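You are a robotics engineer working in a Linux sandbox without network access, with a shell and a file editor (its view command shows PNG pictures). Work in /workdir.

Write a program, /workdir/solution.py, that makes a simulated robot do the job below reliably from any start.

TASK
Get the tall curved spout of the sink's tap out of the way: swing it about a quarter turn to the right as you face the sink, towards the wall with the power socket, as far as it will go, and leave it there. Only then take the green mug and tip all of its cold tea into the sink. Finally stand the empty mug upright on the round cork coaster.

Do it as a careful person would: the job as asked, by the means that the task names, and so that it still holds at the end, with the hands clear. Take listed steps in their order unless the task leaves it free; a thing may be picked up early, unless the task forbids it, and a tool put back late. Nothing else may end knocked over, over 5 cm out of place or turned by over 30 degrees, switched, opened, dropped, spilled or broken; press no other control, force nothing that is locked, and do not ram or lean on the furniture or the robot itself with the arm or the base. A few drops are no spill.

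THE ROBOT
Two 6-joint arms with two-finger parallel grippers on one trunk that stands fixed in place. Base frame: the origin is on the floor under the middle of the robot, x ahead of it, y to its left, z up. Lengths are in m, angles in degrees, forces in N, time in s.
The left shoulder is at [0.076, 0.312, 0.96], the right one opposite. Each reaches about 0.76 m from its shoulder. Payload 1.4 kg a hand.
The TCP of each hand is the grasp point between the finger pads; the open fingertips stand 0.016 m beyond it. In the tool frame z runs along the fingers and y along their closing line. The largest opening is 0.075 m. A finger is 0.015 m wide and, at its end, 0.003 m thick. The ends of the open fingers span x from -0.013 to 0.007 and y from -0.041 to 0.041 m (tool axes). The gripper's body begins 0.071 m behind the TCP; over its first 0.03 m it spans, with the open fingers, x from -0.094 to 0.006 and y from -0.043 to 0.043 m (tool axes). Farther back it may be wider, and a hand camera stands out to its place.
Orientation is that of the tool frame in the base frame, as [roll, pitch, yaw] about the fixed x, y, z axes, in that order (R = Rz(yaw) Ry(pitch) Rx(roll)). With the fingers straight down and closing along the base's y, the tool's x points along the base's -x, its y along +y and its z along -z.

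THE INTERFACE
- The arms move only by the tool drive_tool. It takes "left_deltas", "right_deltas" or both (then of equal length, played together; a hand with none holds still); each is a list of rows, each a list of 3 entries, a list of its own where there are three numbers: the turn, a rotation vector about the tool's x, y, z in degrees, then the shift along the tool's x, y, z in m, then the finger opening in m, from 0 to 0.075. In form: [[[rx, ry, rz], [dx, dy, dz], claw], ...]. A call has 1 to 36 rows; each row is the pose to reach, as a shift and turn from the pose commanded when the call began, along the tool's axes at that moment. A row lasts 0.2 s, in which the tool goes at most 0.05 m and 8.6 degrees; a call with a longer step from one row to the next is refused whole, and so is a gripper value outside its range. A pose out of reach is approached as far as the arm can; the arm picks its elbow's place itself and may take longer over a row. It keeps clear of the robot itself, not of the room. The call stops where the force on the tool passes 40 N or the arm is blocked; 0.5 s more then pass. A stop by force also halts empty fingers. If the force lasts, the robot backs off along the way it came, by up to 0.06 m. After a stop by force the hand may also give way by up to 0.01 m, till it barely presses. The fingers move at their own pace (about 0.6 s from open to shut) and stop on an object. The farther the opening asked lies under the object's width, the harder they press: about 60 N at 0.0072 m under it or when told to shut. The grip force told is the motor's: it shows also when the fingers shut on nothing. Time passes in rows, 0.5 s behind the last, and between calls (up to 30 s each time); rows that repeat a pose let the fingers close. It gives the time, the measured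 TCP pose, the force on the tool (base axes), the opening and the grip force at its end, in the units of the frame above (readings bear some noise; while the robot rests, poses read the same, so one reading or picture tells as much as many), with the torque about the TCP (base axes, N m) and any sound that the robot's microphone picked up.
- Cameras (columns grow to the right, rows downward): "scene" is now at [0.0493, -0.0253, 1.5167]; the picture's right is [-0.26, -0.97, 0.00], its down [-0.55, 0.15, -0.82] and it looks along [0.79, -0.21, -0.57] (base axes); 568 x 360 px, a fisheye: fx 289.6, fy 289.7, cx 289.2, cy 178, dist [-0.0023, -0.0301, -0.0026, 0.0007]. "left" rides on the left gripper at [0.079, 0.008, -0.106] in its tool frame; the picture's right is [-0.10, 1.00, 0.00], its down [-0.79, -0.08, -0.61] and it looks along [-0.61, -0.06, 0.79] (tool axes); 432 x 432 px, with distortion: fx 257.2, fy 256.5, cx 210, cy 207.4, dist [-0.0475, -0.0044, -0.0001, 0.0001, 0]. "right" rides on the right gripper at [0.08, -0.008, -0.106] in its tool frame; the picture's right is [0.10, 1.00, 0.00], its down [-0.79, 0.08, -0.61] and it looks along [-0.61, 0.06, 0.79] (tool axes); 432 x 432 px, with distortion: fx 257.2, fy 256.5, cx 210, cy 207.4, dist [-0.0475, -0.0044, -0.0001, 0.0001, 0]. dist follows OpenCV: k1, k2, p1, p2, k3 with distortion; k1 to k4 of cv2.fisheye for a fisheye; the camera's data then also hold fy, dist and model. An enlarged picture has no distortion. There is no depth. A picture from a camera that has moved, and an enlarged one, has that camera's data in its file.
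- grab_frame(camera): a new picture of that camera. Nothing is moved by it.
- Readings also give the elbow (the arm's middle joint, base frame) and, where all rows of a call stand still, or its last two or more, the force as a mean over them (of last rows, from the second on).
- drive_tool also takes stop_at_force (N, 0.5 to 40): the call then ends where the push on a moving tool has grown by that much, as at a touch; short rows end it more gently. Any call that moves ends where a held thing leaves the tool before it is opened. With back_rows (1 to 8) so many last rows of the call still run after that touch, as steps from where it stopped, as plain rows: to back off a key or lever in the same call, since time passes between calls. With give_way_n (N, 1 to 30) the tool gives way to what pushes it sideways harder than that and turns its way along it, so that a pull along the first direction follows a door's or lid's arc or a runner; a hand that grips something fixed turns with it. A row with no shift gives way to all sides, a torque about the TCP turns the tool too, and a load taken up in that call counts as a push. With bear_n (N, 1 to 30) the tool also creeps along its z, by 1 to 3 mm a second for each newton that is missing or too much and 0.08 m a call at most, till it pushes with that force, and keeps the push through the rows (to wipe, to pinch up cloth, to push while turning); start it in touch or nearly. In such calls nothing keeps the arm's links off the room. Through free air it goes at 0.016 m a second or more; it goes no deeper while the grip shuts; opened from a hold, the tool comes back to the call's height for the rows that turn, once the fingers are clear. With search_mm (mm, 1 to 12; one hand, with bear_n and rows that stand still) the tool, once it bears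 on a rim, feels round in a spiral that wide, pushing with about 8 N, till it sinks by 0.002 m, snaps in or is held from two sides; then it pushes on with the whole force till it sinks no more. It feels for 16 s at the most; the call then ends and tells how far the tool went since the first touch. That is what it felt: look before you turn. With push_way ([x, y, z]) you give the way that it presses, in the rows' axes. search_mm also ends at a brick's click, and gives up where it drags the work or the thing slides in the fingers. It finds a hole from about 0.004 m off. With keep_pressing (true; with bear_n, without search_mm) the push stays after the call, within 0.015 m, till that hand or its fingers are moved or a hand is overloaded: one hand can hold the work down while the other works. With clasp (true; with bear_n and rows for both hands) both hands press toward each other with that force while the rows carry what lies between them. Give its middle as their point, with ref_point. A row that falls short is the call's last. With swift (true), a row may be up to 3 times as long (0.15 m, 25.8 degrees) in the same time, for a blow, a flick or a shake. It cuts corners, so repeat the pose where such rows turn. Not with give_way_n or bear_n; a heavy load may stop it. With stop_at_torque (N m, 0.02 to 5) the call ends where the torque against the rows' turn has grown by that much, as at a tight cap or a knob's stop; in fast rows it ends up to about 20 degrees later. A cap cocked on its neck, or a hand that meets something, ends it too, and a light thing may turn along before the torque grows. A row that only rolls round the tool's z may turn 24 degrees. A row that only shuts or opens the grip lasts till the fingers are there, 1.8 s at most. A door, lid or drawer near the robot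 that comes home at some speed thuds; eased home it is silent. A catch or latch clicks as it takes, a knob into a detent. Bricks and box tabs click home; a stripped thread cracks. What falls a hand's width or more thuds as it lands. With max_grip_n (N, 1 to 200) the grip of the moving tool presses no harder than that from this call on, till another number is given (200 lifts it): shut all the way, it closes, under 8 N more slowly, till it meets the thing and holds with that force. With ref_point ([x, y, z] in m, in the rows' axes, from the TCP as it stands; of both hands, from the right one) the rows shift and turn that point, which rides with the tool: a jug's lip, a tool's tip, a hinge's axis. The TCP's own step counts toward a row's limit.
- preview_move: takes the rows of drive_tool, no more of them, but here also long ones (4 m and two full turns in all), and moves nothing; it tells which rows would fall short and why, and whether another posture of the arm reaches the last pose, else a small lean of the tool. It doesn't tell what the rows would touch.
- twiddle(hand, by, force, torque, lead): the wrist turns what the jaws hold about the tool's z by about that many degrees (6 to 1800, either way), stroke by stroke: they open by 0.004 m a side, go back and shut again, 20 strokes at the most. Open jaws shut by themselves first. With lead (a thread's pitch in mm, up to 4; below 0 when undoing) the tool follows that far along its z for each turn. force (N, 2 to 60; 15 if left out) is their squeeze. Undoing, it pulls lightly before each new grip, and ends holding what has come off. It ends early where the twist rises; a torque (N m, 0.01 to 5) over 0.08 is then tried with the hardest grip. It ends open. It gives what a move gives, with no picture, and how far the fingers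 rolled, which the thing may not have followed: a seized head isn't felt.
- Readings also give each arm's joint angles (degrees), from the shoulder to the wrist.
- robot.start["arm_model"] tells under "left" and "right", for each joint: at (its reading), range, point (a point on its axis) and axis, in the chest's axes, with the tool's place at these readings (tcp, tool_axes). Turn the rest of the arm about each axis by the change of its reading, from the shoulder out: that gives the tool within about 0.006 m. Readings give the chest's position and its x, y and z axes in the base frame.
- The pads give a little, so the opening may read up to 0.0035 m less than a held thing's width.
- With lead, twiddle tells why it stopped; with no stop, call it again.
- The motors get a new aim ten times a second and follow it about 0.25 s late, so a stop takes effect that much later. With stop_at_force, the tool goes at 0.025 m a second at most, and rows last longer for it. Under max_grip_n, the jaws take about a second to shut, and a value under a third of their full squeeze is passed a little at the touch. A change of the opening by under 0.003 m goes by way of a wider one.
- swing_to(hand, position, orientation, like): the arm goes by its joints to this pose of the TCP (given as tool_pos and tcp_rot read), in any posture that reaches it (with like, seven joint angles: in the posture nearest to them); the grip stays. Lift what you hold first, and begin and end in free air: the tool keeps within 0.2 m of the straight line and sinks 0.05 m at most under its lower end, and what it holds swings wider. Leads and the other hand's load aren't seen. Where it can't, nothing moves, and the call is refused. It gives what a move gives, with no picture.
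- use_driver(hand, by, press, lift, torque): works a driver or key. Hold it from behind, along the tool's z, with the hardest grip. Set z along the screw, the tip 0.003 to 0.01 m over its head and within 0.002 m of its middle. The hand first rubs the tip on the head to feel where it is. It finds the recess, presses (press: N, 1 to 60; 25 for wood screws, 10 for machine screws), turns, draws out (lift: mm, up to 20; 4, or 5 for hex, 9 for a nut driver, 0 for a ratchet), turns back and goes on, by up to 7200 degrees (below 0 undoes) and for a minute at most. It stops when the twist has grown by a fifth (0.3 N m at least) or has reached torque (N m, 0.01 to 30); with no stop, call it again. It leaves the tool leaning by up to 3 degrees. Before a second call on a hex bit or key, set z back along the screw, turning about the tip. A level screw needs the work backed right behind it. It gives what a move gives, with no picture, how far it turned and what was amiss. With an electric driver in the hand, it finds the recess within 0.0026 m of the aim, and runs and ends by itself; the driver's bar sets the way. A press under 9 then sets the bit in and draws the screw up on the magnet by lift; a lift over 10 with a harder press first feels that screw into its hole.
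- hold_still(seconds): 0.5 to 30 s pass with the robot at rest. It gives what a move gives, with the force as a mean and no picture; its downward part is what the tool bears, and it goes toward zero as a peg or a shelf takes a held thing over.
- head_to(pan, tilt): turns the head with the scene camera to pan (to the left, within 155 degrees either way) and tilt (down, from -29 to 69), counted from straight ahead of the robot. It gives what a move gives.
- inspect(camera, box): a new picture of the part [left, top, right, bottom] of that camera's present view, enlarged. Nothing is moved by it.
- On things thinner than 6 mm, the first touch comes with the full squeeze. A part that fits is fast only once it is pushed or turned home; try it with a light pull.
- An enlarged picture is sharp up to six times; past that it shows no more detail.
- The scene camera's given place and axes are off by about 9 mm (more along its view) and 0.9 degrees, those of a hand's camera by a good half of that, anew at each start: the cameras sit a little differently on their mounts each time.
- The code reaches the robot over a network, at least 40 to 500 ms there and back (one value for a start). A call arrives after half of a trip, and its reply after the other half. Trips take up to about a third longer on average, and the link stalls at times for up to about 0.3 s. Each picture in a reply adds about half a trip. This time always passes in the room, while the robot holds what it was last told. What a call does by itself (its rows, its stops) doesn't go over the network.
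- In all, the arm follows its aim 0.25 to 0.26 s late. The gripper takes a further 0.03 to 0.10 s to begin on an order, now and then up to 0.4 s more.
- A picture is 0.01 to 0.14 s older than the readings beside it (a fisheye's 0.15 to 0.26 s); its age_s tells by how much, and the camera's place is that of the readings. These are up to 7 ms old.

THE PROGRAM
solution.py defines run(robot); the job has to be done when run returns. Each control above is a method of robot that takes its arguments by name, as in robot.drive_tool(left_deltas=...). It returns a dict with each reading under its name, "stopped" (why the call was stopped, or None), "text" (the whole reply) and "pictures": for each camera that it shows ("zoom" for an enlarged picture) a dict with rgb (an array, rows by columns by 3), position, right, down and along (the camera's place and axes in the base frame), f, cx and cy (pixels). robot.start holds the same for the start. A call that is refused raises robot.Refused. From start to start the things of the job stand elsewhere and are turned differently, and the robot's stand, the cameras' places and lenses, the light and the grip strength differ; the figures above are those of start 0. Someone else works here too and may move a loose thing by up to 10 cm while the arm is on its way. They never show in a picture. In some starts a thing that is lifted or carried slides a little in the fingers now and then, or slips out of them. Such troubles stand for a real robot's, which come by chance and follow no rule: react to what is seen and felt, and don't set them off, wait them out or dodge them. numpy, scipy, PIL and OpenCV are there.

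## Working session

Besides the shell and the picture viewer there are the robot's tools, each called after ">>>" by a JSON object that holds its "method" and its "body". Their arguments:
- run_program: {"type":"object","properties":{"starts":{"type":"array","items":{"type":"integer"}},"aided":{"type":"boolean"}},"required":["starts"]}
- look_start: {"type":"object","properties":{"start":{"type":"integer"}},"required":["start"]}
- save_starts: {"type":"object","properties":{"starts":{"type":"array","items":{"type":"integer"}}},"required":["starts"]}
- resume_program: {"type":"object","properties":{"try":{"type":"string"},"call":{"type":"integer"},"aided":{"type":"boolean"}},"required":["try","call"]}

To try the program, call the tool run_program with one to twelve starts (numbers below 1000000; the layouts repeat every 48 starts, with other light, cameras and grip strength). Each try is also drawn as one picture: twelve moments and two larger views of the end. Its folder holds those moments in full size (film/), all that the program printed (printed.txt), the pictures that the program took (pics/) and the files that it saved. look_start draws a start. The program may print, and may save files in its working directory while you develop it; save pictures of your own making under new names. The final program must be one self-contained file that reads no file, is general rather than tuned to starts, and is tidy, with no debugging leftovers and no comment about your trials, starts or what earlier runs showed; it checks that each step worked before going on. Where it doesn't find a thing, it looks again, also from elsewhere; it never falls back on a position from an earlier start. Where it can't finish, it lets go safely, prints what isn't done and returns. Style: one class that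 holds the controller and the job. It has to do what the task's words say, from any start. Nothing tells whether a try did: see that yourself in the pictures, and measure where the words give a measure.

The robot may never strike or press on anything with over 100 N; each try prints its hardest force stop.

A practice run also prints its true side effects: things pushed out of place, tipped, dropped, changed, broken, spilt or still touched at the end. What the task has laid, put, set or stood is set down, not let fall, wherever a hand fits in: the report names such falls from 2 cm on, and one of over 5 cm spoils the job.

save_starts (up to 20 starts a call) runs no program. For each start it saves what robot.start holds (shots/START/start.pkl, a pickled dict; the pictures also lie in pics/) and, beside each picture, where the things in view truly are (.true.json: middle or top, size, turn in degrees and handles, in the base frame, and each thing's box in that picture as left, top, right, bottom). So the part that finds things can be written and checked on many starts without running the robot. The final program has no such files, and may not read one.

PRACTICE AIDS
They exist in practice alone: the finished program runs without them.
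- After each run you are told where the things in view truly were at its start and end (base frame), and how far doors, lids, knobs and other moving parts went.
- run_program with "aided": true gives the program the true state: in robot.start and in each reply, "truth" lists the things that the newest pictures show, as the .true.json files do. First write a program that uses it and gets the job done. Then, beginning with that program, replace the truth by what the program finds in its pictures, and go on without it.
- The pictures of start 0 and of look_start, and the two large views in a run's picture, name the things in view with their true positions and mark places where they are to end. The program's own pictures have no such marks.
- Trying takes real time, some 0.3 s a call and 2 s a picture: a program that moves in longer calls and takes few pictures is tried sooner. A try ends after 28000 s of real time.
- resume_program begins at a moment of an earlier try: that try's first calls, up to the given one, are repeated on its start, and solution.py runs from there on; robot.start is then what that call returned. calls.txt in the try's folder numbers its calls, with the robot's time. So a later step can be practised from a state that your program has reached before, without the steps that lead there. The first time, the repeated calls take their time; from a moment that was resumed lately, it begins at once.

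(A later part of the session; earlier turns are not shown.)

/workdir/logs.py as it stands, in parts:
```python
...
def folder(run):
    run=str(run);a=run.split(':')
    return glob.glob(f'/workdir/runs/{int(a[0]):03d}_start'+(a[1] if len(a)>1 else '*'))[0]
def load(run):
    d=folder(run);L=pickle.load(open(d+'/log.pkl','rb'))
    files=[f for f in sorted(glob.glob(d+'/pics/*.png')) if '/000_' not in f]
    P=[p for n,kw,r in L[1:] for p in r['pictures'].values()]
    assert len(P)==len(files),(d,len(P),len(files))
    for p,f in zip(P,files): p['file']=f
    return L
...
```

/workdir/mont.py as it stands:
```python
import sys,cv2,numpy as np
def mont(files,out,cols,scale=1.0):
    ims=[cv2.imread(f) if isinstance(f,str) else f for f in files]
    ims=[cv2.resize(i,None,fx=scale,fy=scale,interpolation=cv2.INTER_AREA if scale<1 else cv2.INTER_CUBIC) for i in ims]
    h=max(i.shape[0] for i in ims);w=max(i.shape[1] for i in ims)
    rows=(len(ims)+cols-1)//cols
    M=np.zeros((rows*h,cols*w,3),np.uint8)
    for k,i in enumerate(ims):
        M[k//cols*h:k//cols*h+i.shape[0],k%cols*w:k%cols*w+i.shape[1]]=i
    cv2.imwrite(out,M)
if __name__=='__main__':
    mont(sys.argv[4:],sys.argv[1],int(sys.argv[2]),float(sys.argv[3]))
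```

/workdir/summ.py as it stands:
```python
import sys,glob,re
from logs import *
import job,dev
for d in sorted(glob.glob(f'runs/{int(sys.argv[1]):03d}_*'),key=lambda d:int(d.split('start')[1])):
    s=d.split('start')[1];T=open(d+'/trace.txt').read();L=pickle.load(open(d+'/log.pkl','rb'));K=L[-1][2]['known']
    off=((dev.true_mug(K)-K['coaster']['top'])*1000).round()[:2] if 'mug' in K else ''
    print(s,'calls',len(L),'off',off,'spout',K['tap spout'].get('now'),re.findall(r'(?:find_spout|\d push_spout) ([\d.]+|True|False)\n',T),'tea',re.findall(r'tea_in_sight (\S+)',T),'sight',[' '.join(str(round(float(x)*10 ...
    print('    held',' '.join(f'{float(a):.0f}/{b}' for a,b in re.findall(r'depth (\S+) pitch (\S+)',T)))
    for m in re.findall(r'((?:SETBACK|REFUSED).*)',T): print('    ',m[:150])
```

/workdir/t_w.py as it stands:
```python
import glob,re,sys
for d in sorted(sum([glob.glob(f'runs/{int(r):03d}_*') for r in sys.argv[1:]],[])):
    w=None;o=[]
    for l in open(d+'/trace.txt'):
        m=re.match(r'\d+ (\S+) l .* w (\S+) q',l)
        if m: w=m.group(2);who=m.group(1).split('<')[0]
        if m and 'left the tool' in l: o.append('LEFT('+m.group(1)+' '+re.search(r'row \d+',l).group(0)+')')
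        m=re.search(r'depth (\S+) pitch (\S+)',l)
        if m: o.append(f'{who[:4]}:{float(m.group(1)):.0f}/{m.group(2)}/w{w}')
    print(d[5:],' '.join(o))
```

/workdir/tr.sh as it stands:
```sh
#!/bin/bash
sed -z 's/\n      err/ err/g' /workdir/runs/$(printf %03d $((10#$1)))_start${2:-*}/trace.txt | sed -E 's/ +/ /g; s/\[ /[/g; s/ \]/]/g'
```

>>> {"method": "run_program", "body": {"starts": [70,1,5,7,8,10,11,13,15,17], "aided": true}}

```text
start 70: the program ran to its end; ended at 184 s after 165 calls; force stops 0; side effects: mug green tipped; mug green was dropped, not set down; picture: runs/022_start70/film.png
truly, at the start (base frame, m): tap spout middle [0.811, -0.037, 1.182], turned to -30.0 degrees (shut 0.0, open 60.0); mug middle [0.418, 0.243, 0.957], turned -97.0 degrees; sink bowl middle [0.644, -0.076, 0.752], turned -90.0 degrees; coaster top [0.676, 0.307, 0.916], turned 77.0 degrees; sponge middle [0.448, 0.48, 0.926]; kitchen scale middle [0.528, 0.68, 0.919], turned -90.0 degrees; tap lever middle [0.878, -0.135, 0.982], turned to -0.0 degrees (shut 0.0, open 40.0); mug middle [0.488, -0.64, 0.957], turned -120.0 degrees; top service counter drawer middle [0.575, 0.593, 0.779], slid to 0.0 (shut 0.0, open 0.475)
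truly, at the end (base frame, m): tap spout middle [0.839, -0.143, 1.182], turned to 60.0 degrees (shut 0.0, open 60.0); mug middle [0.641, -0.008, 0.788], turned 69.0 degrees; sink bowl middle [0.644, -0.076, 0.752], turned -90.0 degrees; coaster top [0.676, 0.307, 0.916], turned 77.0 degrees; sponge middle [0.448, 0.48, 0.926]; kitchen scale tare button middle [0.442, 0.625, 0.929], slid to -0.0 (shut 0.0, open 0.002); mug middle [0.488, -0.64, 0.957], turned -120.0 degrees; kitchen scale middle [0.528, 0.68, 0.919], turned -90.0 degrees; teapot lid middle [0.507, -0.844, 1.039], turned -100.0 degrees; teapot middle [0.508, -0.84, 0.969], turned -100.0 degrees
truly, parts that move: tap spout turns from 0 (shut) to 60 (open) degrees: -30 at the start, -30 to 60 on the way, 60 at the end; tap lever turns from 0 (shut) to 40 (open) degrees: -0 at the start, -0 to -0 on the way, -0 at the end; top service counter drawer slides from 0 (shut) to 475 (open) mm: 0 at the start, 0 to 0 on the way, 0 at the end; kitchen scale tare button slides from 0 (shut) to 2 (open) mm: -0 at the start, -0 to -0 on the way, -0 at the end
Not done: emptying and standing the mug (the green mug is not to be seen standing on the worktop).

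start 1: the program ran to its end; ended at 128 s after 73 calls; force stops 0; side effects: none; picture: runs/022_start1/film.png
truly, at the start (base frame, m): tap spout middle [0.811, -0.137, 1.182], turned to -30.0 degrees (shut 0.0, open 60.0); mug middle [0.393, 0.178, 0.957], turned 63.0 degrees; sink bowl middle [0.644, -0.176, 0.752], turned -90.0 degrees; coaster top [0.642, 0.184, 0.916], turned 119.0 degrees; kitchen scale tare button middle [0.442, 0.525, 0.929], slid to -0.0 (shut 0.0, open 0.002); sponge middle [0.448, 0.38, 0.926]; kitchen scale middle [0.528, 0.58, 0.919], turned -90.0 degrees; tap lever middle [0.878, -0.235, 0.982], turned to -0.0 degrees (shut 0.0, open 40.0); top service counter drawer middle [0.575, 0.493, 0.779], slid to 0.0 (shut 0.0, open 0.475); tumbler middle [0.628, 0.325, 0.956], turned -90.0 degrees; mug middle [0.488, -0.74, 0.957], turned -120.0 degrees
truly, at the end (base frame, m): tap spout middle [0.839, -0.243, 1.182], turned to 60.0 degrees (shut 0.0, open 60.0); mug middle [0.647, 0.198, 0.963], turned 54.0 degrees; sink bowl middle [0.644, -0.176, 0.752], turned -90.0 degrees; coaster top [0.642, 0.184, 0.916], turned 119.0 degrees; sponge middle [0.448, 0.38, 0.926]; mug middle [0.488, -0.74, 0.957], turned -120.0 degrees; kitchen scale middle [0.528, 0.58, 0.919], turned -90.0 degrees
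truly, parts that move: tap spout turns from 0 (shut) to 60 (open) degrees: -30 at the start, -30 to 60 on the way, 60 at the end; kitchen scale tare button slides from 0 (shut) to 2 (open) mm: -0 at the start, -0 to -0 on the way, -0 at the end; tap lever turns from 0 (shut) to 40 (open) degrees: -0 at the start, -0 to -0 on the way, -0 at the end; top service counter drawer slides from 0 (shut) to 475 (open) mm: 0 at the start, 0 to 0 on the way, 0 at the end

start 5: the program ran to its end; ended at 132 s after 73 calls; force stops 0; side effects: none; picture: runs/022_start5/film.png
truly, at the start (base frame, m): tap spout middle [0.811, -0.137, 1.182], turned to -30.0 degrees (shut 0.0, open 60.0); mug middle [0.428, 0.22, 0.957], turned 56.0 degrees; sink bowl middle [0.644, -0.176, 0.752], turned -90.0 degrees; coaster top [0.712, 0.153, 0.916], turned 119.0 degrees; kitchen scale tare button middle [0.442, 0.525, 0.929], slid to -0.0 (shut 0.0, open 0.002); sponge middle [0.448, 0.38, 0.926]; kitchen scale middle [0.528, 0.58, 0.919], turned -90.0 degrees; tap lever middle [0.878, -0.235, 0.982], turned to -0.0 degrees (shut 0.0, open 40.0); top service counter drawer middle [0.575, 0.493, 0.779], slid to 0.0 (shut 0.0, open 0.475); mug middle [0.488, -0.74, 0.957], turned -120.0 degrees; tumbler middle [0.659, 0.37, 0.956], turned -90.0 degrees
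truly, at the end (base frame, m): tap spout middle [0.839, -0.243, 1.182], turned to 60.0 degrees (shut 0.0, open 60.0); mug middle [0.723, 0.167, 0.963], turned 46.0 degrees; sink bowl middle [0.644, -0.176, 0.752], turned -90.0 degrees; coaster top [0.712, 0.153, 0.916], turned 119.0 degrees; sponge middle [0.448, 0.38, 0.926]; mug middle [0.488, -0.74, 0.957], turned -120.0 degrees; kitchen scale middle [0.528, 0.58, 0.919], turned -90.0 degrees
truly, parts that move: tap spout turns from 0 (shut) to 60 (open) degrees: -30 at the start, -30 to 60 on the way, 60 at the end; kitchen scale tare button slides from 0 (shut) to 2 (open) mm: -0 at the start, -0 to -0 on the way, -0 at the end; tap lever turns from 0 (shut) to 40 (open) degrees: -0 at the start, -0 to -0 on the way, -0 at the end; top service counter drawer slides from 0 (shut) to 475 (open) mm: 0 at the start, 0 to 0 on the way, 0 at the end

start 7: the program ran to its end; ended at 147 s after 75 calls; force stops 0; side effects: none; picture: runs/022_start7/film.png
truly, at the start (base frame, m): tap spout middle [0.811, -0.087, 1.182], turned to -30.0 degrees (shut 0.0, open 60.0); mug middle [0.394, 0.207, 0.957], turned -32.0 degrees; sink bowl middle [0.644, -0.126, 0.752], turned -90.0 degrees; coaster top [0.651, 0.228, 0.916], turned -93.0 degrees; sponge middle [0.448, 0.43, 0.926]; kitchen scale middle [0.528, 0.63, 0.919], turned -90.0 degrees; mug middle [0.488, -0.69, 0.957], turned -120.0 degrees; tumbler middle [0.628, 0.488, 0.956], turned -90.0 degrees; tap lever middle [0.878, -0.185, 0.982], turned to -0.0 degrees (shut 0.0, open 40.0); top service counter drawer middle [0.575, 0.543, 0.779], slid to 0.0 (shut 0.0, open 0.475)
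truly, at the end (base frame, m): tap spout middle [0.839, -0.193, 1.182], turned to 60.0 degrees (shut 0.0, open 60.0); mug middle [0.67, 0.225, 0.963], turned -13.0 degrees; sink bowl middle [0.644, -0.126, 0.752], turned -90.0 degrees; coaster top [0.651, 0.228, 0.916], turned -93.0 degrees; sponge middle [0.448, 0.43, 0.926]; mug middle [0.488, -0.69, 0.957], turned -120.0 degrees; kitchen scale middle [0.528, 0.63, 0.919], turned -90.0 degrees; tumbler middle [0.628, 0.488, 0.956], turned -90.0 degrees
truly, parts that move: tap spout turns from 0 (shut) to 60 (open) degrees: -30 at the start, -30 to 60 on the way, 60 at the end; tap lever turns from 0 (shut) to 40 (open) degrees: -0 at the start, -0 to -0 on the way, -0 at the end; top service counter drawer slides from 0 (shut) to 475 (open) mm: 0 at the start, 0 to 0 on the way, 0 at the end; kitchen scale tare button slides from 0 (shut) to 2 (open) mm: -0 at the start, -0 to -0 on the way, -0 at the end

start 8: the program ran to its end; ended at 138 s after 77 calls; force stops 0; side effects: none; picture: runs/022_start8/film.png
truly, at the start (base frame, m): tap spout middle [0.811, -0.137, 1.182], turned to -30.0 degrees (shut 0.0, open 60.0); mug middle [0.389, 0.208, 0.957], turned -46.0 degrees; sink bowl middle [0.644, -0.176, 0.752], turned -90.0 degrees; coaster top [0.648, 0.154, 0.916], turned -174.0 degrees; kitchen scale tare button middle [0.442, 0.525, 0.929], slid to -0.0 (shut 0.0, open 0.002); sponge middle [0.448, 0.38, 0.926]; kitchen scale middle [0.528, 0.58, 0.919], turned -90.0 degrees; tumbler middle [0.597, 0.37, 0.956], turned -90.0 degrees; tap lever middle [0.878, -0.235, 0.982], turned to -0.0 degrees (shut 0.0, open 40.0); top service counter drawer middle [0.575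, 0.493, 0.779], slid to 0.0 (shut 0.0, open 0.475); mug middle [0.488, -0.74, 0.957], turned -120.0 degrees
truly, at the end (base frame, m): tap spout middle [0.839, -0.243, 1.182], turned to 60.0 degrees (shut 0.0, open 60.0); mug middle [0.661, 0.151, 0.963], turned -23.0 degrees; sink bowl middle [0.644, -0.176, 0.752], turned -90.0 degrees; coaster top [0.649, 0.153, 0.916], turned -174.0 degrees; sponge middle [0.448, 0.38, 0.926]; kitchen scale middle [0.528, 0.58, 0.919], turned -90.0 degrees; mug middle [0.488, -0.74, 0.957], turned -120.0 degrees; tumbler middle [0.597, 0.37, 0.956], turned -90.0 degrees
truly, parts that move: tap spout turns from 0 (shut) to 60 (open) degrees: -30 at the start, -30 to 60 on the way, 60 at the end; kitchen scale tare button slides from 0 (shut) to 2 (open) mm: -0 at the start, -0 to -0 on the way, -0 at the end; tap lever turns from 0 (shut) to 40 (open) degrees: -0 at the start, -0 to -0 on the way, -0 at the end; top service counter drawer slides from 0 (shut) to 475 (open) mm: 0 at the start, 0 to 0 on the way, 0 at the end

start 10: the program ran to its end; ended at 135 s after 73 calls; force stops 0; side effects: none; picture: runs/022_start10/film.png
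truly, at the start (base frame, m): tap spout middle [0.811, -0.137, 1.182], turned to -30.0 degrees (shut 0.0, open 60.0); mug middle [0.398, 0.236, 0.957], turned 91.0 degrees; sink bowl middle [0.644, -0.176, 0.752], turned -90.0 degrees; coaster top [0.676, 0.181, 0.916], turned -153.0 degrees; kitchen scale tare button middle [0.442, 0.525, 0.929], slid to -0.0 (shut 0.0, open 0.002); sponge middle [0.448, 0.38, 0.926]; kitchen scale middle [0.528, 0.58, 0.919], turned -90.0 degrees; tap lever middle [0.878, -0.235, 0.982], turned to -0.0 degrees (shut 0.0, open 40.0); top service counter drawer middle [0.575, 0.493, 0.779], slid to 0.0 (shut 0.0, open 0.475); tumbler middle [0.628, 0.325, 0.956], turned -90.0 degrees; mug middle [0.488, -0.74, 0.957], turned -120.0 degrees
truly, at the end (base frame, m): tap spout middle [0.839, -0.243, 1.182], turned to 60.0 degrees (shut 0.0, open 60.0); mug middle [0.657, 0.191, 0.963], turned 160.0 degrees; sink bowl middle [0.644, -0.176, 0.752], turned -90.0 degrees; coaster top [0.676, 0.181, 0.916], turned -153.0 degrees; sponge middle [0.448, 0.38, 0.926]; kitchen scale middle [0.528, 0.58, 0.919], turned -90.0 degrees; mug middle [0.488, -0.74, 0.957], turned -120.0 degrees
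truly, parts that move: tap spout turns from 0 (shut) to 60 (open) degrees: -30 at the start, -30 to 60 on the way, 60 at the end; kitchen scale tare button slides from 0 (shut) to 2 (open) mm: -0 at the start, -0 to -0 on the way, -0 at the end; tap lever turns from 0 (shut) to 40 (open) degrees: -0 at the start, -0 to -0 on the way, -0 at the end; top service counter drawer slides from 0 (shut) to 475 (open) mm: 0 at the start, 0 to 0 on the way, 0 at the end

start 11: the program ran to its end; ended at 152 s after 80 calls; force stops 1, the hardest at 40 N; side effects: none; picture: runs/022_start11/film.png
truly, at the start (base frame, m): tap spout middle [0.811, -0.037, 1.182], turned to -30.0 degrees (shut 0.0, open 60.0); mug middle [0.38, 0.318, 0.957], turned -159.0 degrees; sink bowl middle [0.644, -0.076, 0.752], turned -90.0 degrees; coaster top [0.566, 0.289, 0.916], turned 137.0 degrees; sponge middle [0.448, 0.48, 0.926]; kitchen scale middle [0.528, 0.68, 0.919], turned -90.0 degrees; coaster middle [0.566, 0.289, 0.913], turned 137.0 degrees; tumbler middle [0.628, 0.54, 0.956], turned -90.0 degrees; tap lever middle [0.878, -0.135, 0.982], turned to -0.0 degrees (shut 0.0, open 40.0); mug middle [0.488, -0.64, 0.957], turned -120.0 degrees; top service counter drawer middle [0.575, 0.593, 0.779], slid to 0.0 (shut 0.0, open 0.475)
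truly, at the end (base frame, m): tap spout middle [0.839, -0.143, 1.182], turned to 60.0 degrees (shut 0.0, open 60.0); mug middle [0.551, 0.289, 0.963], turned 179.0 degrees; sink bowl middle [0.644, -0.076, 0.752], turned -90.0 degrees; coaster top [0.566, 0.288, 0.916], turned 137.0 degrees; sponge middle [0.448, 0.48, 0.926]; mug middle [0.488, -0.64, 0.957], turned -120.0 degrees; kitchen scale middle [0.528, 0.68, 0.919], turned -90.0 degrees; teapot lid middle [0.507, -0.844, 1.039], turned -100.0 degrees; tumbler middle [0.628, 0.54, 0.956], turned -90.0 degrees; teapot middle [0.508, -0.84, 0.969], turned -100.0 degrees
truly, parts that move: tap spout turns from 0 (shut) to 60 (open) degrees: -30 at the start, -30 to 60 on the way, 60 at the end; tap lever turns from 0 (shut) to 40 (open) degrees: -0 at the start, -0 to -0 on the way, -0 at the end; top service counter drawer slides from 0 (shut) to 475 (open) mm: 0 at the start, 0 to 0 on the way, 0 at the end; kitchen scale tare button slides from 0 (shut) to 2 (open) mm: -0 at the start, -0 to -0 on the way, -0 at the end

start 13: the program ran to its end; ended at 181 s after 79 calls; force stops 0; side effects: none; picture: runs/022_start13/film.png
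truly, at the start (base frame, m): tap spout middle [0.811, -0.137, 1.182], turned to -30.0 degrees (shut 0.0, open 60.0); mug middle [0.398, 0.247, 0.957], turned 1.0 degrees; sink bowl middle [0.644, -0.176, 0.752], turned -90.0 degrees; coaster top [0.687, 0.199, 0.916], turned -73.0 degrees; kitchen scale tare button middle [0.442, 0.525, 0.929], slid to -0.0 (shut 0.0, open 0.002); sponge middle [0.448, 0.38, 0.926]; kitchen scale middle [0.528, 0.58, 0.919], turned -90.0 degrees; tap lever middle [0.878, -0.235, 0.982], turned to -0.0 degrees (shut 0.0, open 40.0); tumbler middle [0.628, 0.424, 0.956], turned -90.0 degrees; top service counter drawer middle [0.575, 0.493, 0.779], slid to 0.0 (shut 0.0, open 0.475); mug middle [0.488, -0.74, 0.957], turned -120.0 degrees
truly, at the end (base frame, m): tap spout middle [0.839, -0.243, 1.182], turned to 60.0 degrees (shut 0.0, open 60.0); mug middle [0.695, 0.214, 0.963], turned 20.0 degrees; sink bowl middle [0.644, -0.176, 0.752], turned -90.0 degrees; sponge middle [0.448, 0.38, 0.926]; mug middle [0.488, -0.74, 0.957], turned -120.0 degrees; kitchen scale middle [0.528, 0.58, 0.919], turned -90.0 degrees
truly, parts that move: tap spout turns from 0 (shut) to 60 (open) degrees: -30 at the start, -30 to 60 on the way, 60 at the end; kitchen scale tare button slides from 0 (shut) to 2 (open) mm: -0 at the start, -0 to -0 on the way, -0 at the end; tap lever turns from 0 (shut) to 40 (open) degrees: -0 at the start, -0 to -0 on the way, -0 at the end; top service counter drawer slides from 0 (shut) to 475 (open) mm: 0 at the start, 0 to 0 on the way, 0 at the end; second service counter drawer slides from 0 (shut) to 475 (open) mm: 0 at the start, 0 to 0 on the way, 0 at the end; spray bottle trigger turns from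 0 (shut) to 20 (open) degrees: -0 at the start, -0 to -0 on the way, -0 at the end

start 15: the program ran to its end; ended at 147 s after 70 calls; force stops 0; side effects: none; picture: runs/022_start15/film.png
truly, at the start (base frame, m): tap spout middle [0.811, -0.137, 1.182], turned to -30.0 degrees (shut 0.0, open 60.0); mug middle [0.463, 0.132, 0.957], turned 0.0 degrees; sink bowl middle [0.644, -0.176, 0.752], turned -90.0 degrees; coaster top [0.633, 0.207, 0.916], turned -76.0 degrees; kitchen scale tare button middle [0.442, 0.525, 0.929], slid to -0.0 (shut 0.0, open 0.002); sponge middle [0.448, 0.38, 0.926]; kitchen scale middle [0.528, 0.58, 0.919], turned -90.0 degrees; tap lever middle [0.878, -0.235, 0.982], turned to -0.0 degrees (shut 0.0, open 40.0); top service counter drawer middle [0.575, 0.493, 0.779], slid to 0.0 (shut 0.0, open 0.475); mug middle [0.488, -0.74, 0.957], turned -120.0 degrees
truly, at the end (base frame, m): tap spout middle [0.839, -0.243, 1.182], turned to 60.0 degrees (shut 0.0, open 60.0); mug middle [0.652, 0.215, 0.963], turned 23.0 degrees; sink bowl middle [0.644, -0.176, 0.752], turned -90.0 degrees; coaster top [0.633, 0.207, 0.916], turned -76.0 degrees; sponge middle [0.448, 0.38, 0.926]; kitchen scale middle [0.528, 0.58, 0.919], turned -90.0 degrees; mug middle [0.488, -0.74, 0.957], turned -120.0 degrees
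truly, parts that move: tap spout turns from 0 (shut) to 60 (open) degrees: -30 at the start, -30 to 60 on the way, 60 at the end; kitchen scale tare button slides from 0 (shut) to 2 (open) mm: -0 at the start, -0 to -0 on the way, -0 at the end; tap lever turns from 0 (shut) to 40 (open) degrees: -0 at the start, -0 to -0 on the way, -0 at the end; top service counter drawer slides from 0 (shut) to 475 (open) mm: 0 at the start, 0 to 0 on the way, 0 at the end; second service counter drawer slides from 0 (shut) to 475 (open) mm: 0 at the start, 0 to 0 on the way, 0 at the end

start 17: the program ran to its end; ended at 131 s after 72 calls; force stops 0; side effects: none; picture: runs/022_start17/film.png
truly, at the start (base frame, m): tap spout middle [0.811, -0.137, 1.182], turned to -30.0 degrees (shut 0.0, open 60.0); mug middle [0.397, 0.232, 0.957], turned 155.0 degrees; sink bowl middle [0.644, -0.176, 0.752], turned -90.0 degrees; coaster top [0.643, 0.196, 0.916], turned -118.0 degrees; kitchen scale tare button middle [0.442, 0.525, 0.929], slid to -0.0 (shut 0.0, open 0.002); sponge middle [0.448, 0.38, 0.926]; kitchen scale middle [0.528, 0.58, 0.919], turned -90.0 degrees; tap lever middle [0.878, -0.235, 0.982], turned to -0.0 degrees (shut 0.0, open 40.0); tumbler middle [0.628, 0.41, 0.956], turned -90.0 degrees; top service counter drawer middle [0.575, 0.493, 0.779], slid to 0.0 (shut 0.0, open 0.475); mug middle [0.488, -0.74, 0.957], turned -120.0 degrees
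truly, at the end (base frame, m): tap spout middle [0.839, -0.243, 1.182], turned to 60.0 degrees (shut 0.0, open 60.0); mug middle [0.63, 0.203, 0.963], turned 157.0 degrees; sink bowl middle [0.644, -0.176, 0.752], turned -90.0 degrees; coaster top [0.644, 0.196, 0.916], turned -118.0 degrees; sponge middle [0.448, 0.38, 0.926]; kitchen scale middle [0.528, 0.58, 0.919], turned -90.0 degrees; mug middle [0.488, -0.74, 0.957], turned -120.0 degrees; tumbler middle [0.628, 0.41, 0.956], turned -90.0 degrees
truly, parts that move: tap spout turns from 0 (shut) to 60 (open) degrees: -30 at the start, -30 to 60 on the way, 60 at the end; kitchen scale tare button slides from 0 (shut) to 2 (open) mm: -0 at the start, -0 to -0 on the way, -0 at the end; tap lever turns from 0 (shut) to 40 (open) degrees: -0 at the start, -0 to -0 on the way, -0 at the end; top service counter drawer slides from 0 (shut) to 475 (open) mm: 0 at the start, 0 to 0 on the way, 0 at the end; second service counter drawer slides from 0 (shut) to 475 (open) mm: 0 at the start, 0 to 0 on the way, 0 at the end
```

```bash
cd /workdir && python3 summ.py 22 | grep -v 'not to be seen' ; python3 t_w.py 22; ./tr.sh 22 70 | grep -A14 'set_fingers<pick_up' | head -40 | cut -c1-220; ./tr.sh 22 11 | sed -n 5,24p | cut -c1-200
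```

```text
1 calls 74 off [-6. -1.] spout 60.0 ['150.0', 'True', '238.5'] tea ['0.0'] sight ['-2 2', '0 0']
    held 21/41 21/44 21/45 20/51 21/54 20/53 20/54
5 calls 74 off [-2.  0.] spout 60.0 ['150.0', 'True', '240.0'] tea ['0.0'] sight ['-26 -9', '7 2']
    held 20/37 20/37 20/45 21/45 22/46 20/47 20/47
7 calls 76 off [0. 1.] spout 60.0 ['150.0', 'True', '241.5'] tea ['0.0'] sight ['-21 -3', '2 1']
    held 24/45 24/47 25/53 25/54 26/54 25/55 26/55
8 calls 78 off [-5.  5.] spout 60.0 ['150.0', 'True', '241.5'] tea ['0.0'] sight ['17 -15', '-14 10', '-1 5']
    held 19/42 19/42 19/43 19/42 20/44 19/42 18/56
10 calls 74 off [-1.  4.] spout 60.0 ['150.0', 'True', '241.5'] tea ['0.0'] sight ['-4 -11', '3 5']
    held 21/39 21/40 19/50 19/50 20/50 19/50 19/50
11 calls 81 off [4. 1.] spout 60.0 ['151.5', '166.5', 'True', '240.0'] tea ['0.0'] sight ['-2 6', '7 3']
    held 22/45 22/46 22/48 22/48 23/48 22/48 22/49
     SETBACK the right arm stopped in row 29 (right hand): the force on the tool passed its limit at 40 N (the readings are from after the stop); the comma
13 calls 80 off [-11.   9.] spout 60.0 ['150.0', 'True', '240.0'] tea ['0.0'] sight ['-16 1', '10 1', '-2 5']
    held 20/39 21/38 19/49 20/49 21/49 20/49 20/49
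15 calls 71 off [2. 1.] spout 60.0 ['150.0', 'True', '238.5'] tea ['0.0'] sight ['-2 -3', '7 2']
    held 21/47 21/47 21/50 21/50 22/50 21/50 21/51
17 calls 73 off [ 3. -0.] spout 60.0 ['150.0', '240.0'] tea ['0.0'] sight ['-3 -8', '5 2']
    held 21/43 21/44 21/47 21/48 23/49 22/49 22/50
     SETBACK the right arm stopped in row 8 (right hand): the arm was blocked (hand on something outside); the commanded pose is now the measured one
70 calls 166 off [ -42. -333.] spout 60.0 ['150.0', 'True', '240.0'] tea [] sight []
    held 25/44 26/46 25/52 19/43 20/44 20/48 21/48
     SETBACK the mug has slid too far out of the fingers
     SETBACK the left arm stopped in row 7 (left hand): the held thing left the tool; the commanded pose is now the measured one
022_start1 set_:21/41/w11.9 set_:21/44/w11.9 pick:21/45/w11.4 carr:20/51/w8.9 tip:21/54/w8.1 tip:20/53/w8.2 carr:20/54/w8.2
022_start10 set_:21/39/w14.1 set_:21/40/w14.1 pick:19/50/w9.1 carr:19/50/w9.1 tip:20/50/w8.7 tip:19/50/w8.7 carr:19/50/w8.7
022_start11 set_:22/45/w10.9 set_:22/46/w10.9 pick:22/48/w10.3 carr:22/48/w10.3 tip:23/48/w10.0 tip:22/48/w9.8 carr:22/49/w9.8
022_start13 set_:20/39/w14.1 set_:21/38/w14.1 pick:19/49/w9.4 carr:20/49/w9.4 tip:21/49/w9.3 tip:20/49/w9.3 carr:20/49/w9.3
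022_start15 set_:21/47/w9.7 set_:21/47/w9.7 pick:21/50/w8.8 carr:21/50/w8.7 tip:22/50/w8.7 tip:21/50/w8.7 carr:21/51/w8.7
022_start17 set_:21/43/w10.8 set_:21/44/w10.8 pick:21/47/w10.0 carr:21/48/w9.8 tip:23/49/w9.4 tip:22/49/w9.3 carr:22/50/w8.9
022_start5 set_:20/37/w14.5 set_:20/37/w14.5 pick:20/45/w10.8 carr:21/45/w10.6 tip:22/46/w10.2 tip:20/47/w10.2 carr:20/47/w10.2
022_start7 set_:24/45/w11.9 set_:24/47/w11.9 pick:25/53/w9.3 carr:25/54/w9.3 tip:26/54/w9.0 tip:25/55/w9.0 carr:26/55/w8.9
022_start70 set_:25/44/w11.5 set_:26/46/w11.5 pick:25/52/w9.4 set_:19/43/w10.2 set_:20/44/w10.2 pick:20/48/w9.3 carr:21/48/w9.3 LEFT(tip<pour row 7)
022_start8 set_:19/42/w12.0 set_:19/42/w12.0 pick:19/43/w12.0 carr:19/42/w11.9 tip:20/44/w11.7 tip:19/42/w11.6 carr:18/56/w7.0
42 set_fingers<pick_up l [0.421 0.294 0.997] w 11.5 q [2 -15 126 18 94 5] [0.417 0.263 0.958] 1 err [0 0 -5]
 held ahead -4 left -34 depth 24.9 pitch 44 side -0
 43 fit [0.411 0.261 1.022] lean[-7. 0.] h-99 m0.86
 held ahead -9 left -33 depth 25.7 pitch 46 side -0
44 pick_up l [0.42 0.296 1.042] w 9.4 q [2 -15 116 29 94 4] [0.419 0.265 0.998] 6 err [-2 2 -7]
 45 fit [0.409 0.261 1.065] lean[-12. -2.] h-99 m0.85
 held ahead -8 left -35 depth 25.0 pitch 52 side -1
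46 carry<pour l [0.468 0.253 1.043] w 0.0 q [5 4 92 44 85 -6] [0.454 0.231 0.957] 0 err [4 3 9]
SETBACK the mug has slid too far out of the fingers
47 set_fingers<release<let_go l [0.465 0.251 1.04] w 28.0 q [5 4 92 44 84 -6] [0.454 0.231 0.957] 0 err [1 1 6]
48 release<let_go l [0.463 0.252 1.077] w 28.0 q [5 6 81 54 84 -6] [0.454 0.231 0.957] 0 err [-1 2 1]
49 release<let_go l [0.465 0.252 1.138] w 28.0 q [5 13 58 71 84 -6] [0.454 0.231 0.957] 0 err [0 2 2]
50 park<release<let_go l [0.251 0.525 1.158] w 28.0 q [-50 -20 90 60 90 0] [0.454 0.231 0.957] 0 err [1 -1 -2]
 53 fit [0.447 0.231 1.006] lean[0. 0.] h0 m0.88
 53 fit [0.447 0.231 1.006] lean[0. 0.] h-90 m0.88
--
64 set_fingers<pick_up l [0.466 0.259 1.002] w 10.2 q [7 -5 118 15 94 5] [0.461 0.229 0.959] 2 err [-1 1 3]
 held ahead -12 left -31 depth 19.3 pitch 43 side 0
 65 fit [0.458 0.225 1.023] lean[-7. 1.] h-90 m0.80
 held ahead -5 left -34 depth 20.5 pitch 44 side -1
66 pick_up l [0.465 0.261 1.04] w 9.3 q [7 -5 108 26 95 5] [0.461 0.23 0.993] 3 err [-1 2 -8]
 67 fit [0.456 0.227 1.059] lean[-9. -0.] h-90 m0.81
 held ahead -5 left -34 depth 20.3 pitch 48 side -1
68 carry<pour l [0.494 0.218 1.039] w 9.3 q [9 10 88 41 85 -6] [0.477 0.194 0.996] 7 err [-3 5 1]
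69 carry<pour l [0.536 0.167 1.04] w 9.3 q [14 21 74 43 85 -6] [0.517 0.146 0.996] 6 err [1 4 2]
70 carry<pour l [0.574 0.117 1.043] w 9.3 q [18 36 50 51 85 -6] [0.554 0.1 0.998] 6 err [2 4 5]
 71 fit [0.554 0.089 1.063] lean[-1. -1.] h-116 m0.82
 held ahead -6 left -34 depth 21.1 pitch 48 side -1
72 tip<pour l [0.613 0.102 1.074] w 0.0 q [23 44 33 52 97 -18] [0.634 -0.026 0.788] 180 stopped in row 7 (left hand): the held thing left the tool; the commanded pose is now the measured one 
SETBACK the left arm stopped in row 7 (left hand): the held thing left the tool; the commanded pose is now the measured one
73 set_fingers<release<let_go l [0.612 0.102 1.079] w 27.9 q [23 44 34 52 97 -18] [0.634 -0.026 0.788] 180 err [0 0 4]
 10 find_sink [0.645 -0.067 0.91]
 12 find_spout 151.5
13 push_spout<swing_spout r [0.694 0.078 1.153] w 0.0 q [35 71 32 -48 108 0] -30.0 err [-1 0 1]
14 push_spout<swing_spout r [0.705 0.081 1.132] w 0.0 q [34 70 30 -38 108 0] -30.0 err [3 5 -20]
15 push_spout<swing_spout r [0.683 -0.019 1.137] w 0.0 q [20 41 65 -25 73 3] -14.0 stopped in row 29 (right hand): the force on the tool passed its limit at 40 N (the readings are from after the stop)
SETBACK the right arm stopped in row 29 (right hand): the force on the tool passed its limit at 40 N (the readings are from after the stop); the commanded pose is now the measured one
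16 push_spout<swing_spout r [0.675 -0.026 1.127] w 0.0 q [21 38 72 -28 77 2] -13.0 err [9 -4 -10]
17 push_spout<swing_spout r [0.549 -0.1 1.133] w 0.0 q [17 6 116 -40 74 2] -13.0 err [5 0 -5]
18 park<push_spout<swing_spout r [0.226 -0.507 1.152] w 0.0 q [-50 -27 96 61 92 3] -13.0 err [-24 19 -8]
 21 find_spout 166.5
22 push_spout<swing_spout r [0.68 0.03 1.176] w 0.0 q [29 45 58 -30 96 0] -13.0 err [-4 -1 8]
23 push_spout<swing_spout r [0.796 -0.209 1.175] w 0.0 q [6 64 32 -32 84 0] 58.7 err [-4 6 8]
24 push_spout<swing_spout r [0.797 -0.213 1.175] w 0.0 q [5 65 30 -32 82 1] 60.0 err [-6 26 9]
25 push_spout<swing_spout r [0.797 -0.214 1.176] w 0.0 q [4 66 28 -31 78 2] 60.0 err [-9 50 10]
26 push_spout<swing_spout r [0.796 -0.215 1.175] w 0.0 q [3 66 28 -31 76 2] 60.0 err [-11 74 11]
27 push_spout<swing_spout r [0.783 -0.213 1.164] w 0.0 q [4 59 45 -39 76 2] 60.0 err [4 -1 -11]
28 push_spout<swing_spout r [0.644 -0.249 1.167] w 0.0 q [0 23 104 -64 73 3] 60.0 err [5 -1 -6]
29 park<push_spout<swing_spout r [0.251 -0.526 1.155] w 0.0 q [-50 -20 91 60 90 0] 60.0 err [1 0 -5]
 30 push_spout True
 32 find_spout 240.0
```

View /workdir/runs/022_start70/film.png

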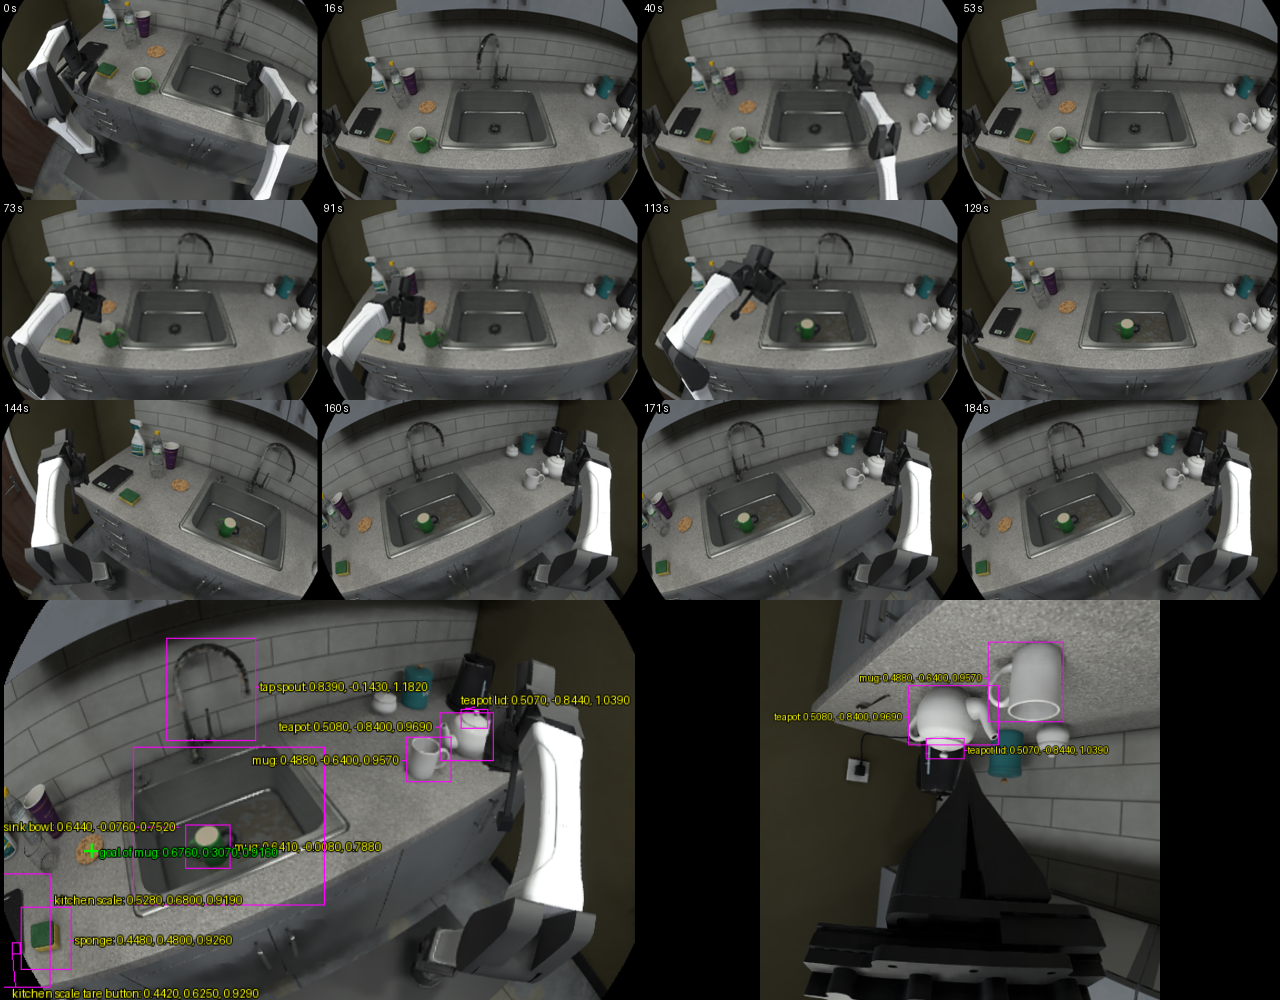

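```bash
cd /workdir && cat > t_f.py <<'E'
import sys,pickle
from logs import *
for run in sys.argv[1:]:
    L=pickle.load(open(folder(run)+'/log.pkl','rb'));print(run)
    for i,(n,kw,r) in enumerate(L):
        if n=='drive_tool' and r['who'].startswith('push_spout'):
            h='left' if 'left_deltas' in kw else 'right'
            print(i,len(kw[h+'_deltas']),r[h+'_tool_pos'],r[h+'_tcp_rot'],'F',r[h+'_contact_force'],'T',r[h+'_ft_torque'],r['known']['tap spout'].get('now'),(r['stopped'] or '')[:60])
E
python3 t_f.py 22:11 21:70 22:70 22:17; ./tr.sh 22 17 | sed -n 7,14p | cut -c1-150; ls runs/022_start11/film; sed -n 12,18p runs/022_start11/calls.txt
```

```text
22:11
13 36 [0.6935, 0.0778, 1.1534] [17.9, 54.5, 35.0] F [-7.8, -6.0, -1.2] T [-0.01, -0.05, 0.05] -30.0 
14 3 [0.7048, 0.0806, 1.1323] [18.1, 62.8, 34.9] F [3.9, 2.5, -2.1] T [0.0, -0.07, 0.02] -30.0 
15 36 [0.683, -0.0186, 1.1375] [1.1, 81.9, 38.5] F [-7.1, -3.4, -1.8] T [0.0, -0.01, 0.09] -14.0 stopped in row 29 (right hand): the force on the tool passed
16 5 [0.6753, -0.0258, 1.1272] [4.6, 82.6, 38.8] F [8.9, 4.2, 1.2] T [-0.02, 0.18, 0.06] -13.0 
17 8 [0.549, -0.0998, 1.1328] [0.2, 82.2, 33.7] F [4.8, 2.9, 0.8] T [0.0, 0.05, -0.03] -13.0 
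22 32 [0.6798, 0.0303, 1.1763] [6.2, 72.8, 29.9] F [-6.7, -4.3, -2.5] T [0.05, -0.04, -0.05] -13.0 
23 32 [0.7958, -0.209, 1.1751] [-5.9, 64.4, 5.8] F [-10.6, 0.0, -0.3] T [0.06, -0.04, -0.06] 58.7 
24 8 [0.7975, -0.2134, 1.1754] [-7.1, 63.8, 6.3] F [-11.3, 2.7, -0.6] T [0.08, 0.03, -0.27] 60.0 
25 8 [0.7969, -0.214, 1.1756] [-8.8, 63.5, 7.3] F [-6.0, 5.7, 0.4] T [0.15, 0.2, -0.38] 60.0 
26 8 [0.7961, -0.2154, 1.1752] [-10.5, 63.5, 7.4] F [-4.9, 8.1, 1.3] T [0.16, 0.11, -0.32] 60.0 
27 12 [0.7835, -0.2133, 1.1639] [-10.0, 64.3, 8.4] F [9.7, 0.8, -0.1] T [-0.01, 0.02, 0.09] 60.0 
28 8 [0.6437, -0.2493, 1.1673] [-10.5, 64.3, 7.2] F [6.3, 0.6, -0.3] T [-0.02, 0.1, -0.01] 60.0 
21:70
13 36 [0.68, 0.077, 1.1507] [17.4, 46.3, 35.1] F [-7.2, -4.4, 0.2] T [-0.02, -0.02, 0.04] -30.0 
14 4 [0.7024, 0.0794, 1.1373] [18.5, 61.0, 34.7] F [-0.3, -0.2, -1.8] T [0.07, -0.07, 0.03] -30.0 
15 36 [0.6807, -0.0266, 1.1383] [21.8, 82.1, 58.9] F [-7.4, -1.5, -0.9] T [0.01, -0.01, 0.1] -11.3 stopped in row 30 (right hand): the force on the tool passed
16 5 [0.674, -0.0339, 1.1282] [22.6, 82.5, 56.4] F [6.8, 2.4, 0.4] T [0.0, 0.09, 0.01] -10.3 
17 8 [0.5461, -0.1049, 1.1333] [18.0, 82.3, 51.1] F [4.5, 1.7, 0.9] T [0.0, 0.06, -0.04] -10.3 
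22 31 [0.6696, 0.0081, 1.1751] [4.7, 73.9, 28.4] F [-6.1, -3.3, -1.5] T [0.02, -0.01, -0.02] -10.3 
23 30 [0.7937, -0.2109, 1.1748] [-5.9, 65.3, 5.7] F [-10.4, -0.3, -1.2] T [-0.01, 0.02, 0.01] 59.6 
24 8 [0.7953, -0.2118, 1.1761] [-7.9, 64.0, 6.1] F [-12.4, 2.3, -1.1] T [0.12, -0.01, -0.32] 60.0 
25 8 [0.7962, -0.2117, 1.1771] [-9.1, 63.9, 7.6] F [-13.3, 5.5, -1.7] T [0.18, 0.06, -0.52] 60.0 
26 8 [0.7956, -0.2122, 1.1773] [-10.7, 63.1, 8.3] F [0.5, 9.8, 1.5] T [0.17, 0.33, -0.6] 60.0 
27 12 [0.7823, -0.2116, 1.1658] [-10.4, 63.8, 9.1] F [5.9, -0.5, -0.5] T [0.0, 0.0, 0.06] 60.0 
28 8 [0.6437, -0.2478, 1.1685] [-10.7, 64.0, 8.0] F [4.9, 0.3, 0.5] T [-0.05, 0.09, -0.04] 60.0 
22:70
13 36 [0.6794, 0.0772, 1.1479] [18.9, 47.0, 35.6] F [-6.3, -3.9, 0.1] T [0.07, -0.07, -0.06] -30.0 
14 4 [0.7032, 0.0794, 1.1347] [19.4, 61.7, 34.9] F [-2.9, -0.9, -2.1] T [0.02, -0.08, 0.03] -30.0 
15 36 [0.7858, -0.2063, 1.1689] [-0.9, 72.4, 7.2] F [-11.2, 0.0, -1.6] T [0.02, 0.08, 0.0] 55.5 
16 3 [0.7936, -0.2121, 1.1665] [-4.5, 68.0, 5.9] F [-6.8, -0.6, 0.4] T [0.04, 0.1, 0.0] 59.2 
17 8 [0.7966, -0.2132, 1.1672] [-6.7, 65.9, 6.4] F [-8.0, 3.9, 0.3] T [0.03, 0.19, -0.28] 60.0 
18 8 [0.7973, -0.2121, 1.1684] [-8.3, 64.2, 7.8] F [-16.6, 5.6, -1.1] T [0.12, 0.15, -0.46] 60.0 
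19 8 [0.7967, -0.213, 1.1684] [-9.5, 64.3, 8.7] F [-13.0, 8.4, -0.7] T [0.19, 0.21, -0.72] 60.0 
20 12 [0.7833, -0.2121, 1.156] [-8.8, 65.5, 9.7] F [9.6, 0.0, 0.0] T [-0.01, 0.06, 0.08] 60.0 
21 8 [0.6425, -0.2457, 1.1603] [-9.4, 65.2, 8.6] F [4.2, -0.5, -0.1] T [-0.04, 0.07, -0.05] 60.0 
22:17
13 34 [0.7205, -0.0279, 1.17] [12.6, 42.4, 25.3] F [3.5, 2.4, 2.7] T [0.06, 0.09, -0.03] -30.0 
14 36 [0.794, -0.3102, 1.1673] [-7.8, 70.2, -2.5] F [-16.5, 2.5, -3.1] T [-0.02, 0.09, -0.12] 54.7 
15 3 [0.8006, -0.3158, 1.1638] [-11.5, 63.6, -3.8] F [-6.1, 1.3, 1.3] T [0.0, 0.09, -0.05] 57.5 
16 8 [0.8024, -0.3248, 1.1642] [-13.4, 63.1, -4.4] F [0.6, 2.0, 0.9] T [0.01, 0.03, 0.01] 60.0 
17 8 [0.8022, -0.3266, 1.1642] [-14.6, 63.1, -3.7] F [-2.3, 4.9, 0.3] T [0.0, -0.03, -0.05] 60.0 
18 8 [0.801, -0.3292, 1.1636] [-16.1, 62.9, -3.5] F [-4.1, 8.3, 0.2] T [0.09, 0.07, -0.26] 60.0 
19 8 [0.7969, -0.3261, 1.1645] [-17.0, 62.5, -1.2] F [8.0, -1.5, 0.9] T [-0.01, 0.11, 0.12] 60.0 stopped in row 8 (right hand): the arm was blocked (hand on 
20 5 [0.7868, -0.3258, 1.1307] [-15.6, 66.1, -1.0] F [-5.2, 1.4, -2.9] T [0.03, 0.01, 0.09] 60.0 
21 8 [0.6454, -0.3576, 1.1549] [-16.6, 63.3, -2.9] F [5.1, -0.3, -0.1] T [0.0, 0.04, -0.05] 60.0 
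13 push_spout<swing_spout r [0.721 -0.028 1.17] w 0.0 q [25 71 37 -66 103 0] -30.0 err [-6 0 18]
14 push_spout<swing_spout r [0.794 -0.31 1.167] w 0.0 q [-3 58 40 -28 82 0] 54.7 err [-4 6 6]
15 push_spout<swing_spout r [0.801 -0.316 1.164] w 0.0 q [-4 64 35 -35 78 0] 57.5 err [-3 7 6]
16 push_spout<swing_spout r [0.802 -0.325 1.164] w 0.0 q [-5 66 31 -34 76 0] 60.0 err [-2 23 7]
17 push_spout<swing_spout r [0.802 -0.327 1.164] w 0.0 q [-6 67 28 -33 74 1] 60.0 err [-2 46 8]
18 push_spout<swing_spout r [0.801 -0.329 1.164] w 0.0 q [-6 68 27 -33 71 1] 60.0 err [0 69 10]
19 push_spout<swing_spout r [0.797 -0.326 1.165] w 0.0 q [-7 68 28 -34 68 3] 60.0 stopped in row 8 (right hand): the arm was blocked (hand on somethin
SETBACK the right arm stopped in row 8 (right hand): the arm was blocked (hand on something outside); the commanded pose is now the measured one
00_0s.png
01_15s.png
02_25s.png
03_42s.png
04_57s.png
05_74s.png
06_75s.png
07_90s.png
08_105s.png
09_127s.png
10_145s.png
11_152s.png
12 16.6 s inspect
13 24.9 s drive_tool
14 26.1 s drive_tool
15 32.7 s drive_tool
16 34.3 s drive_tool
17 36.6 s drive_tool
18 41.1 s drive_tool
```

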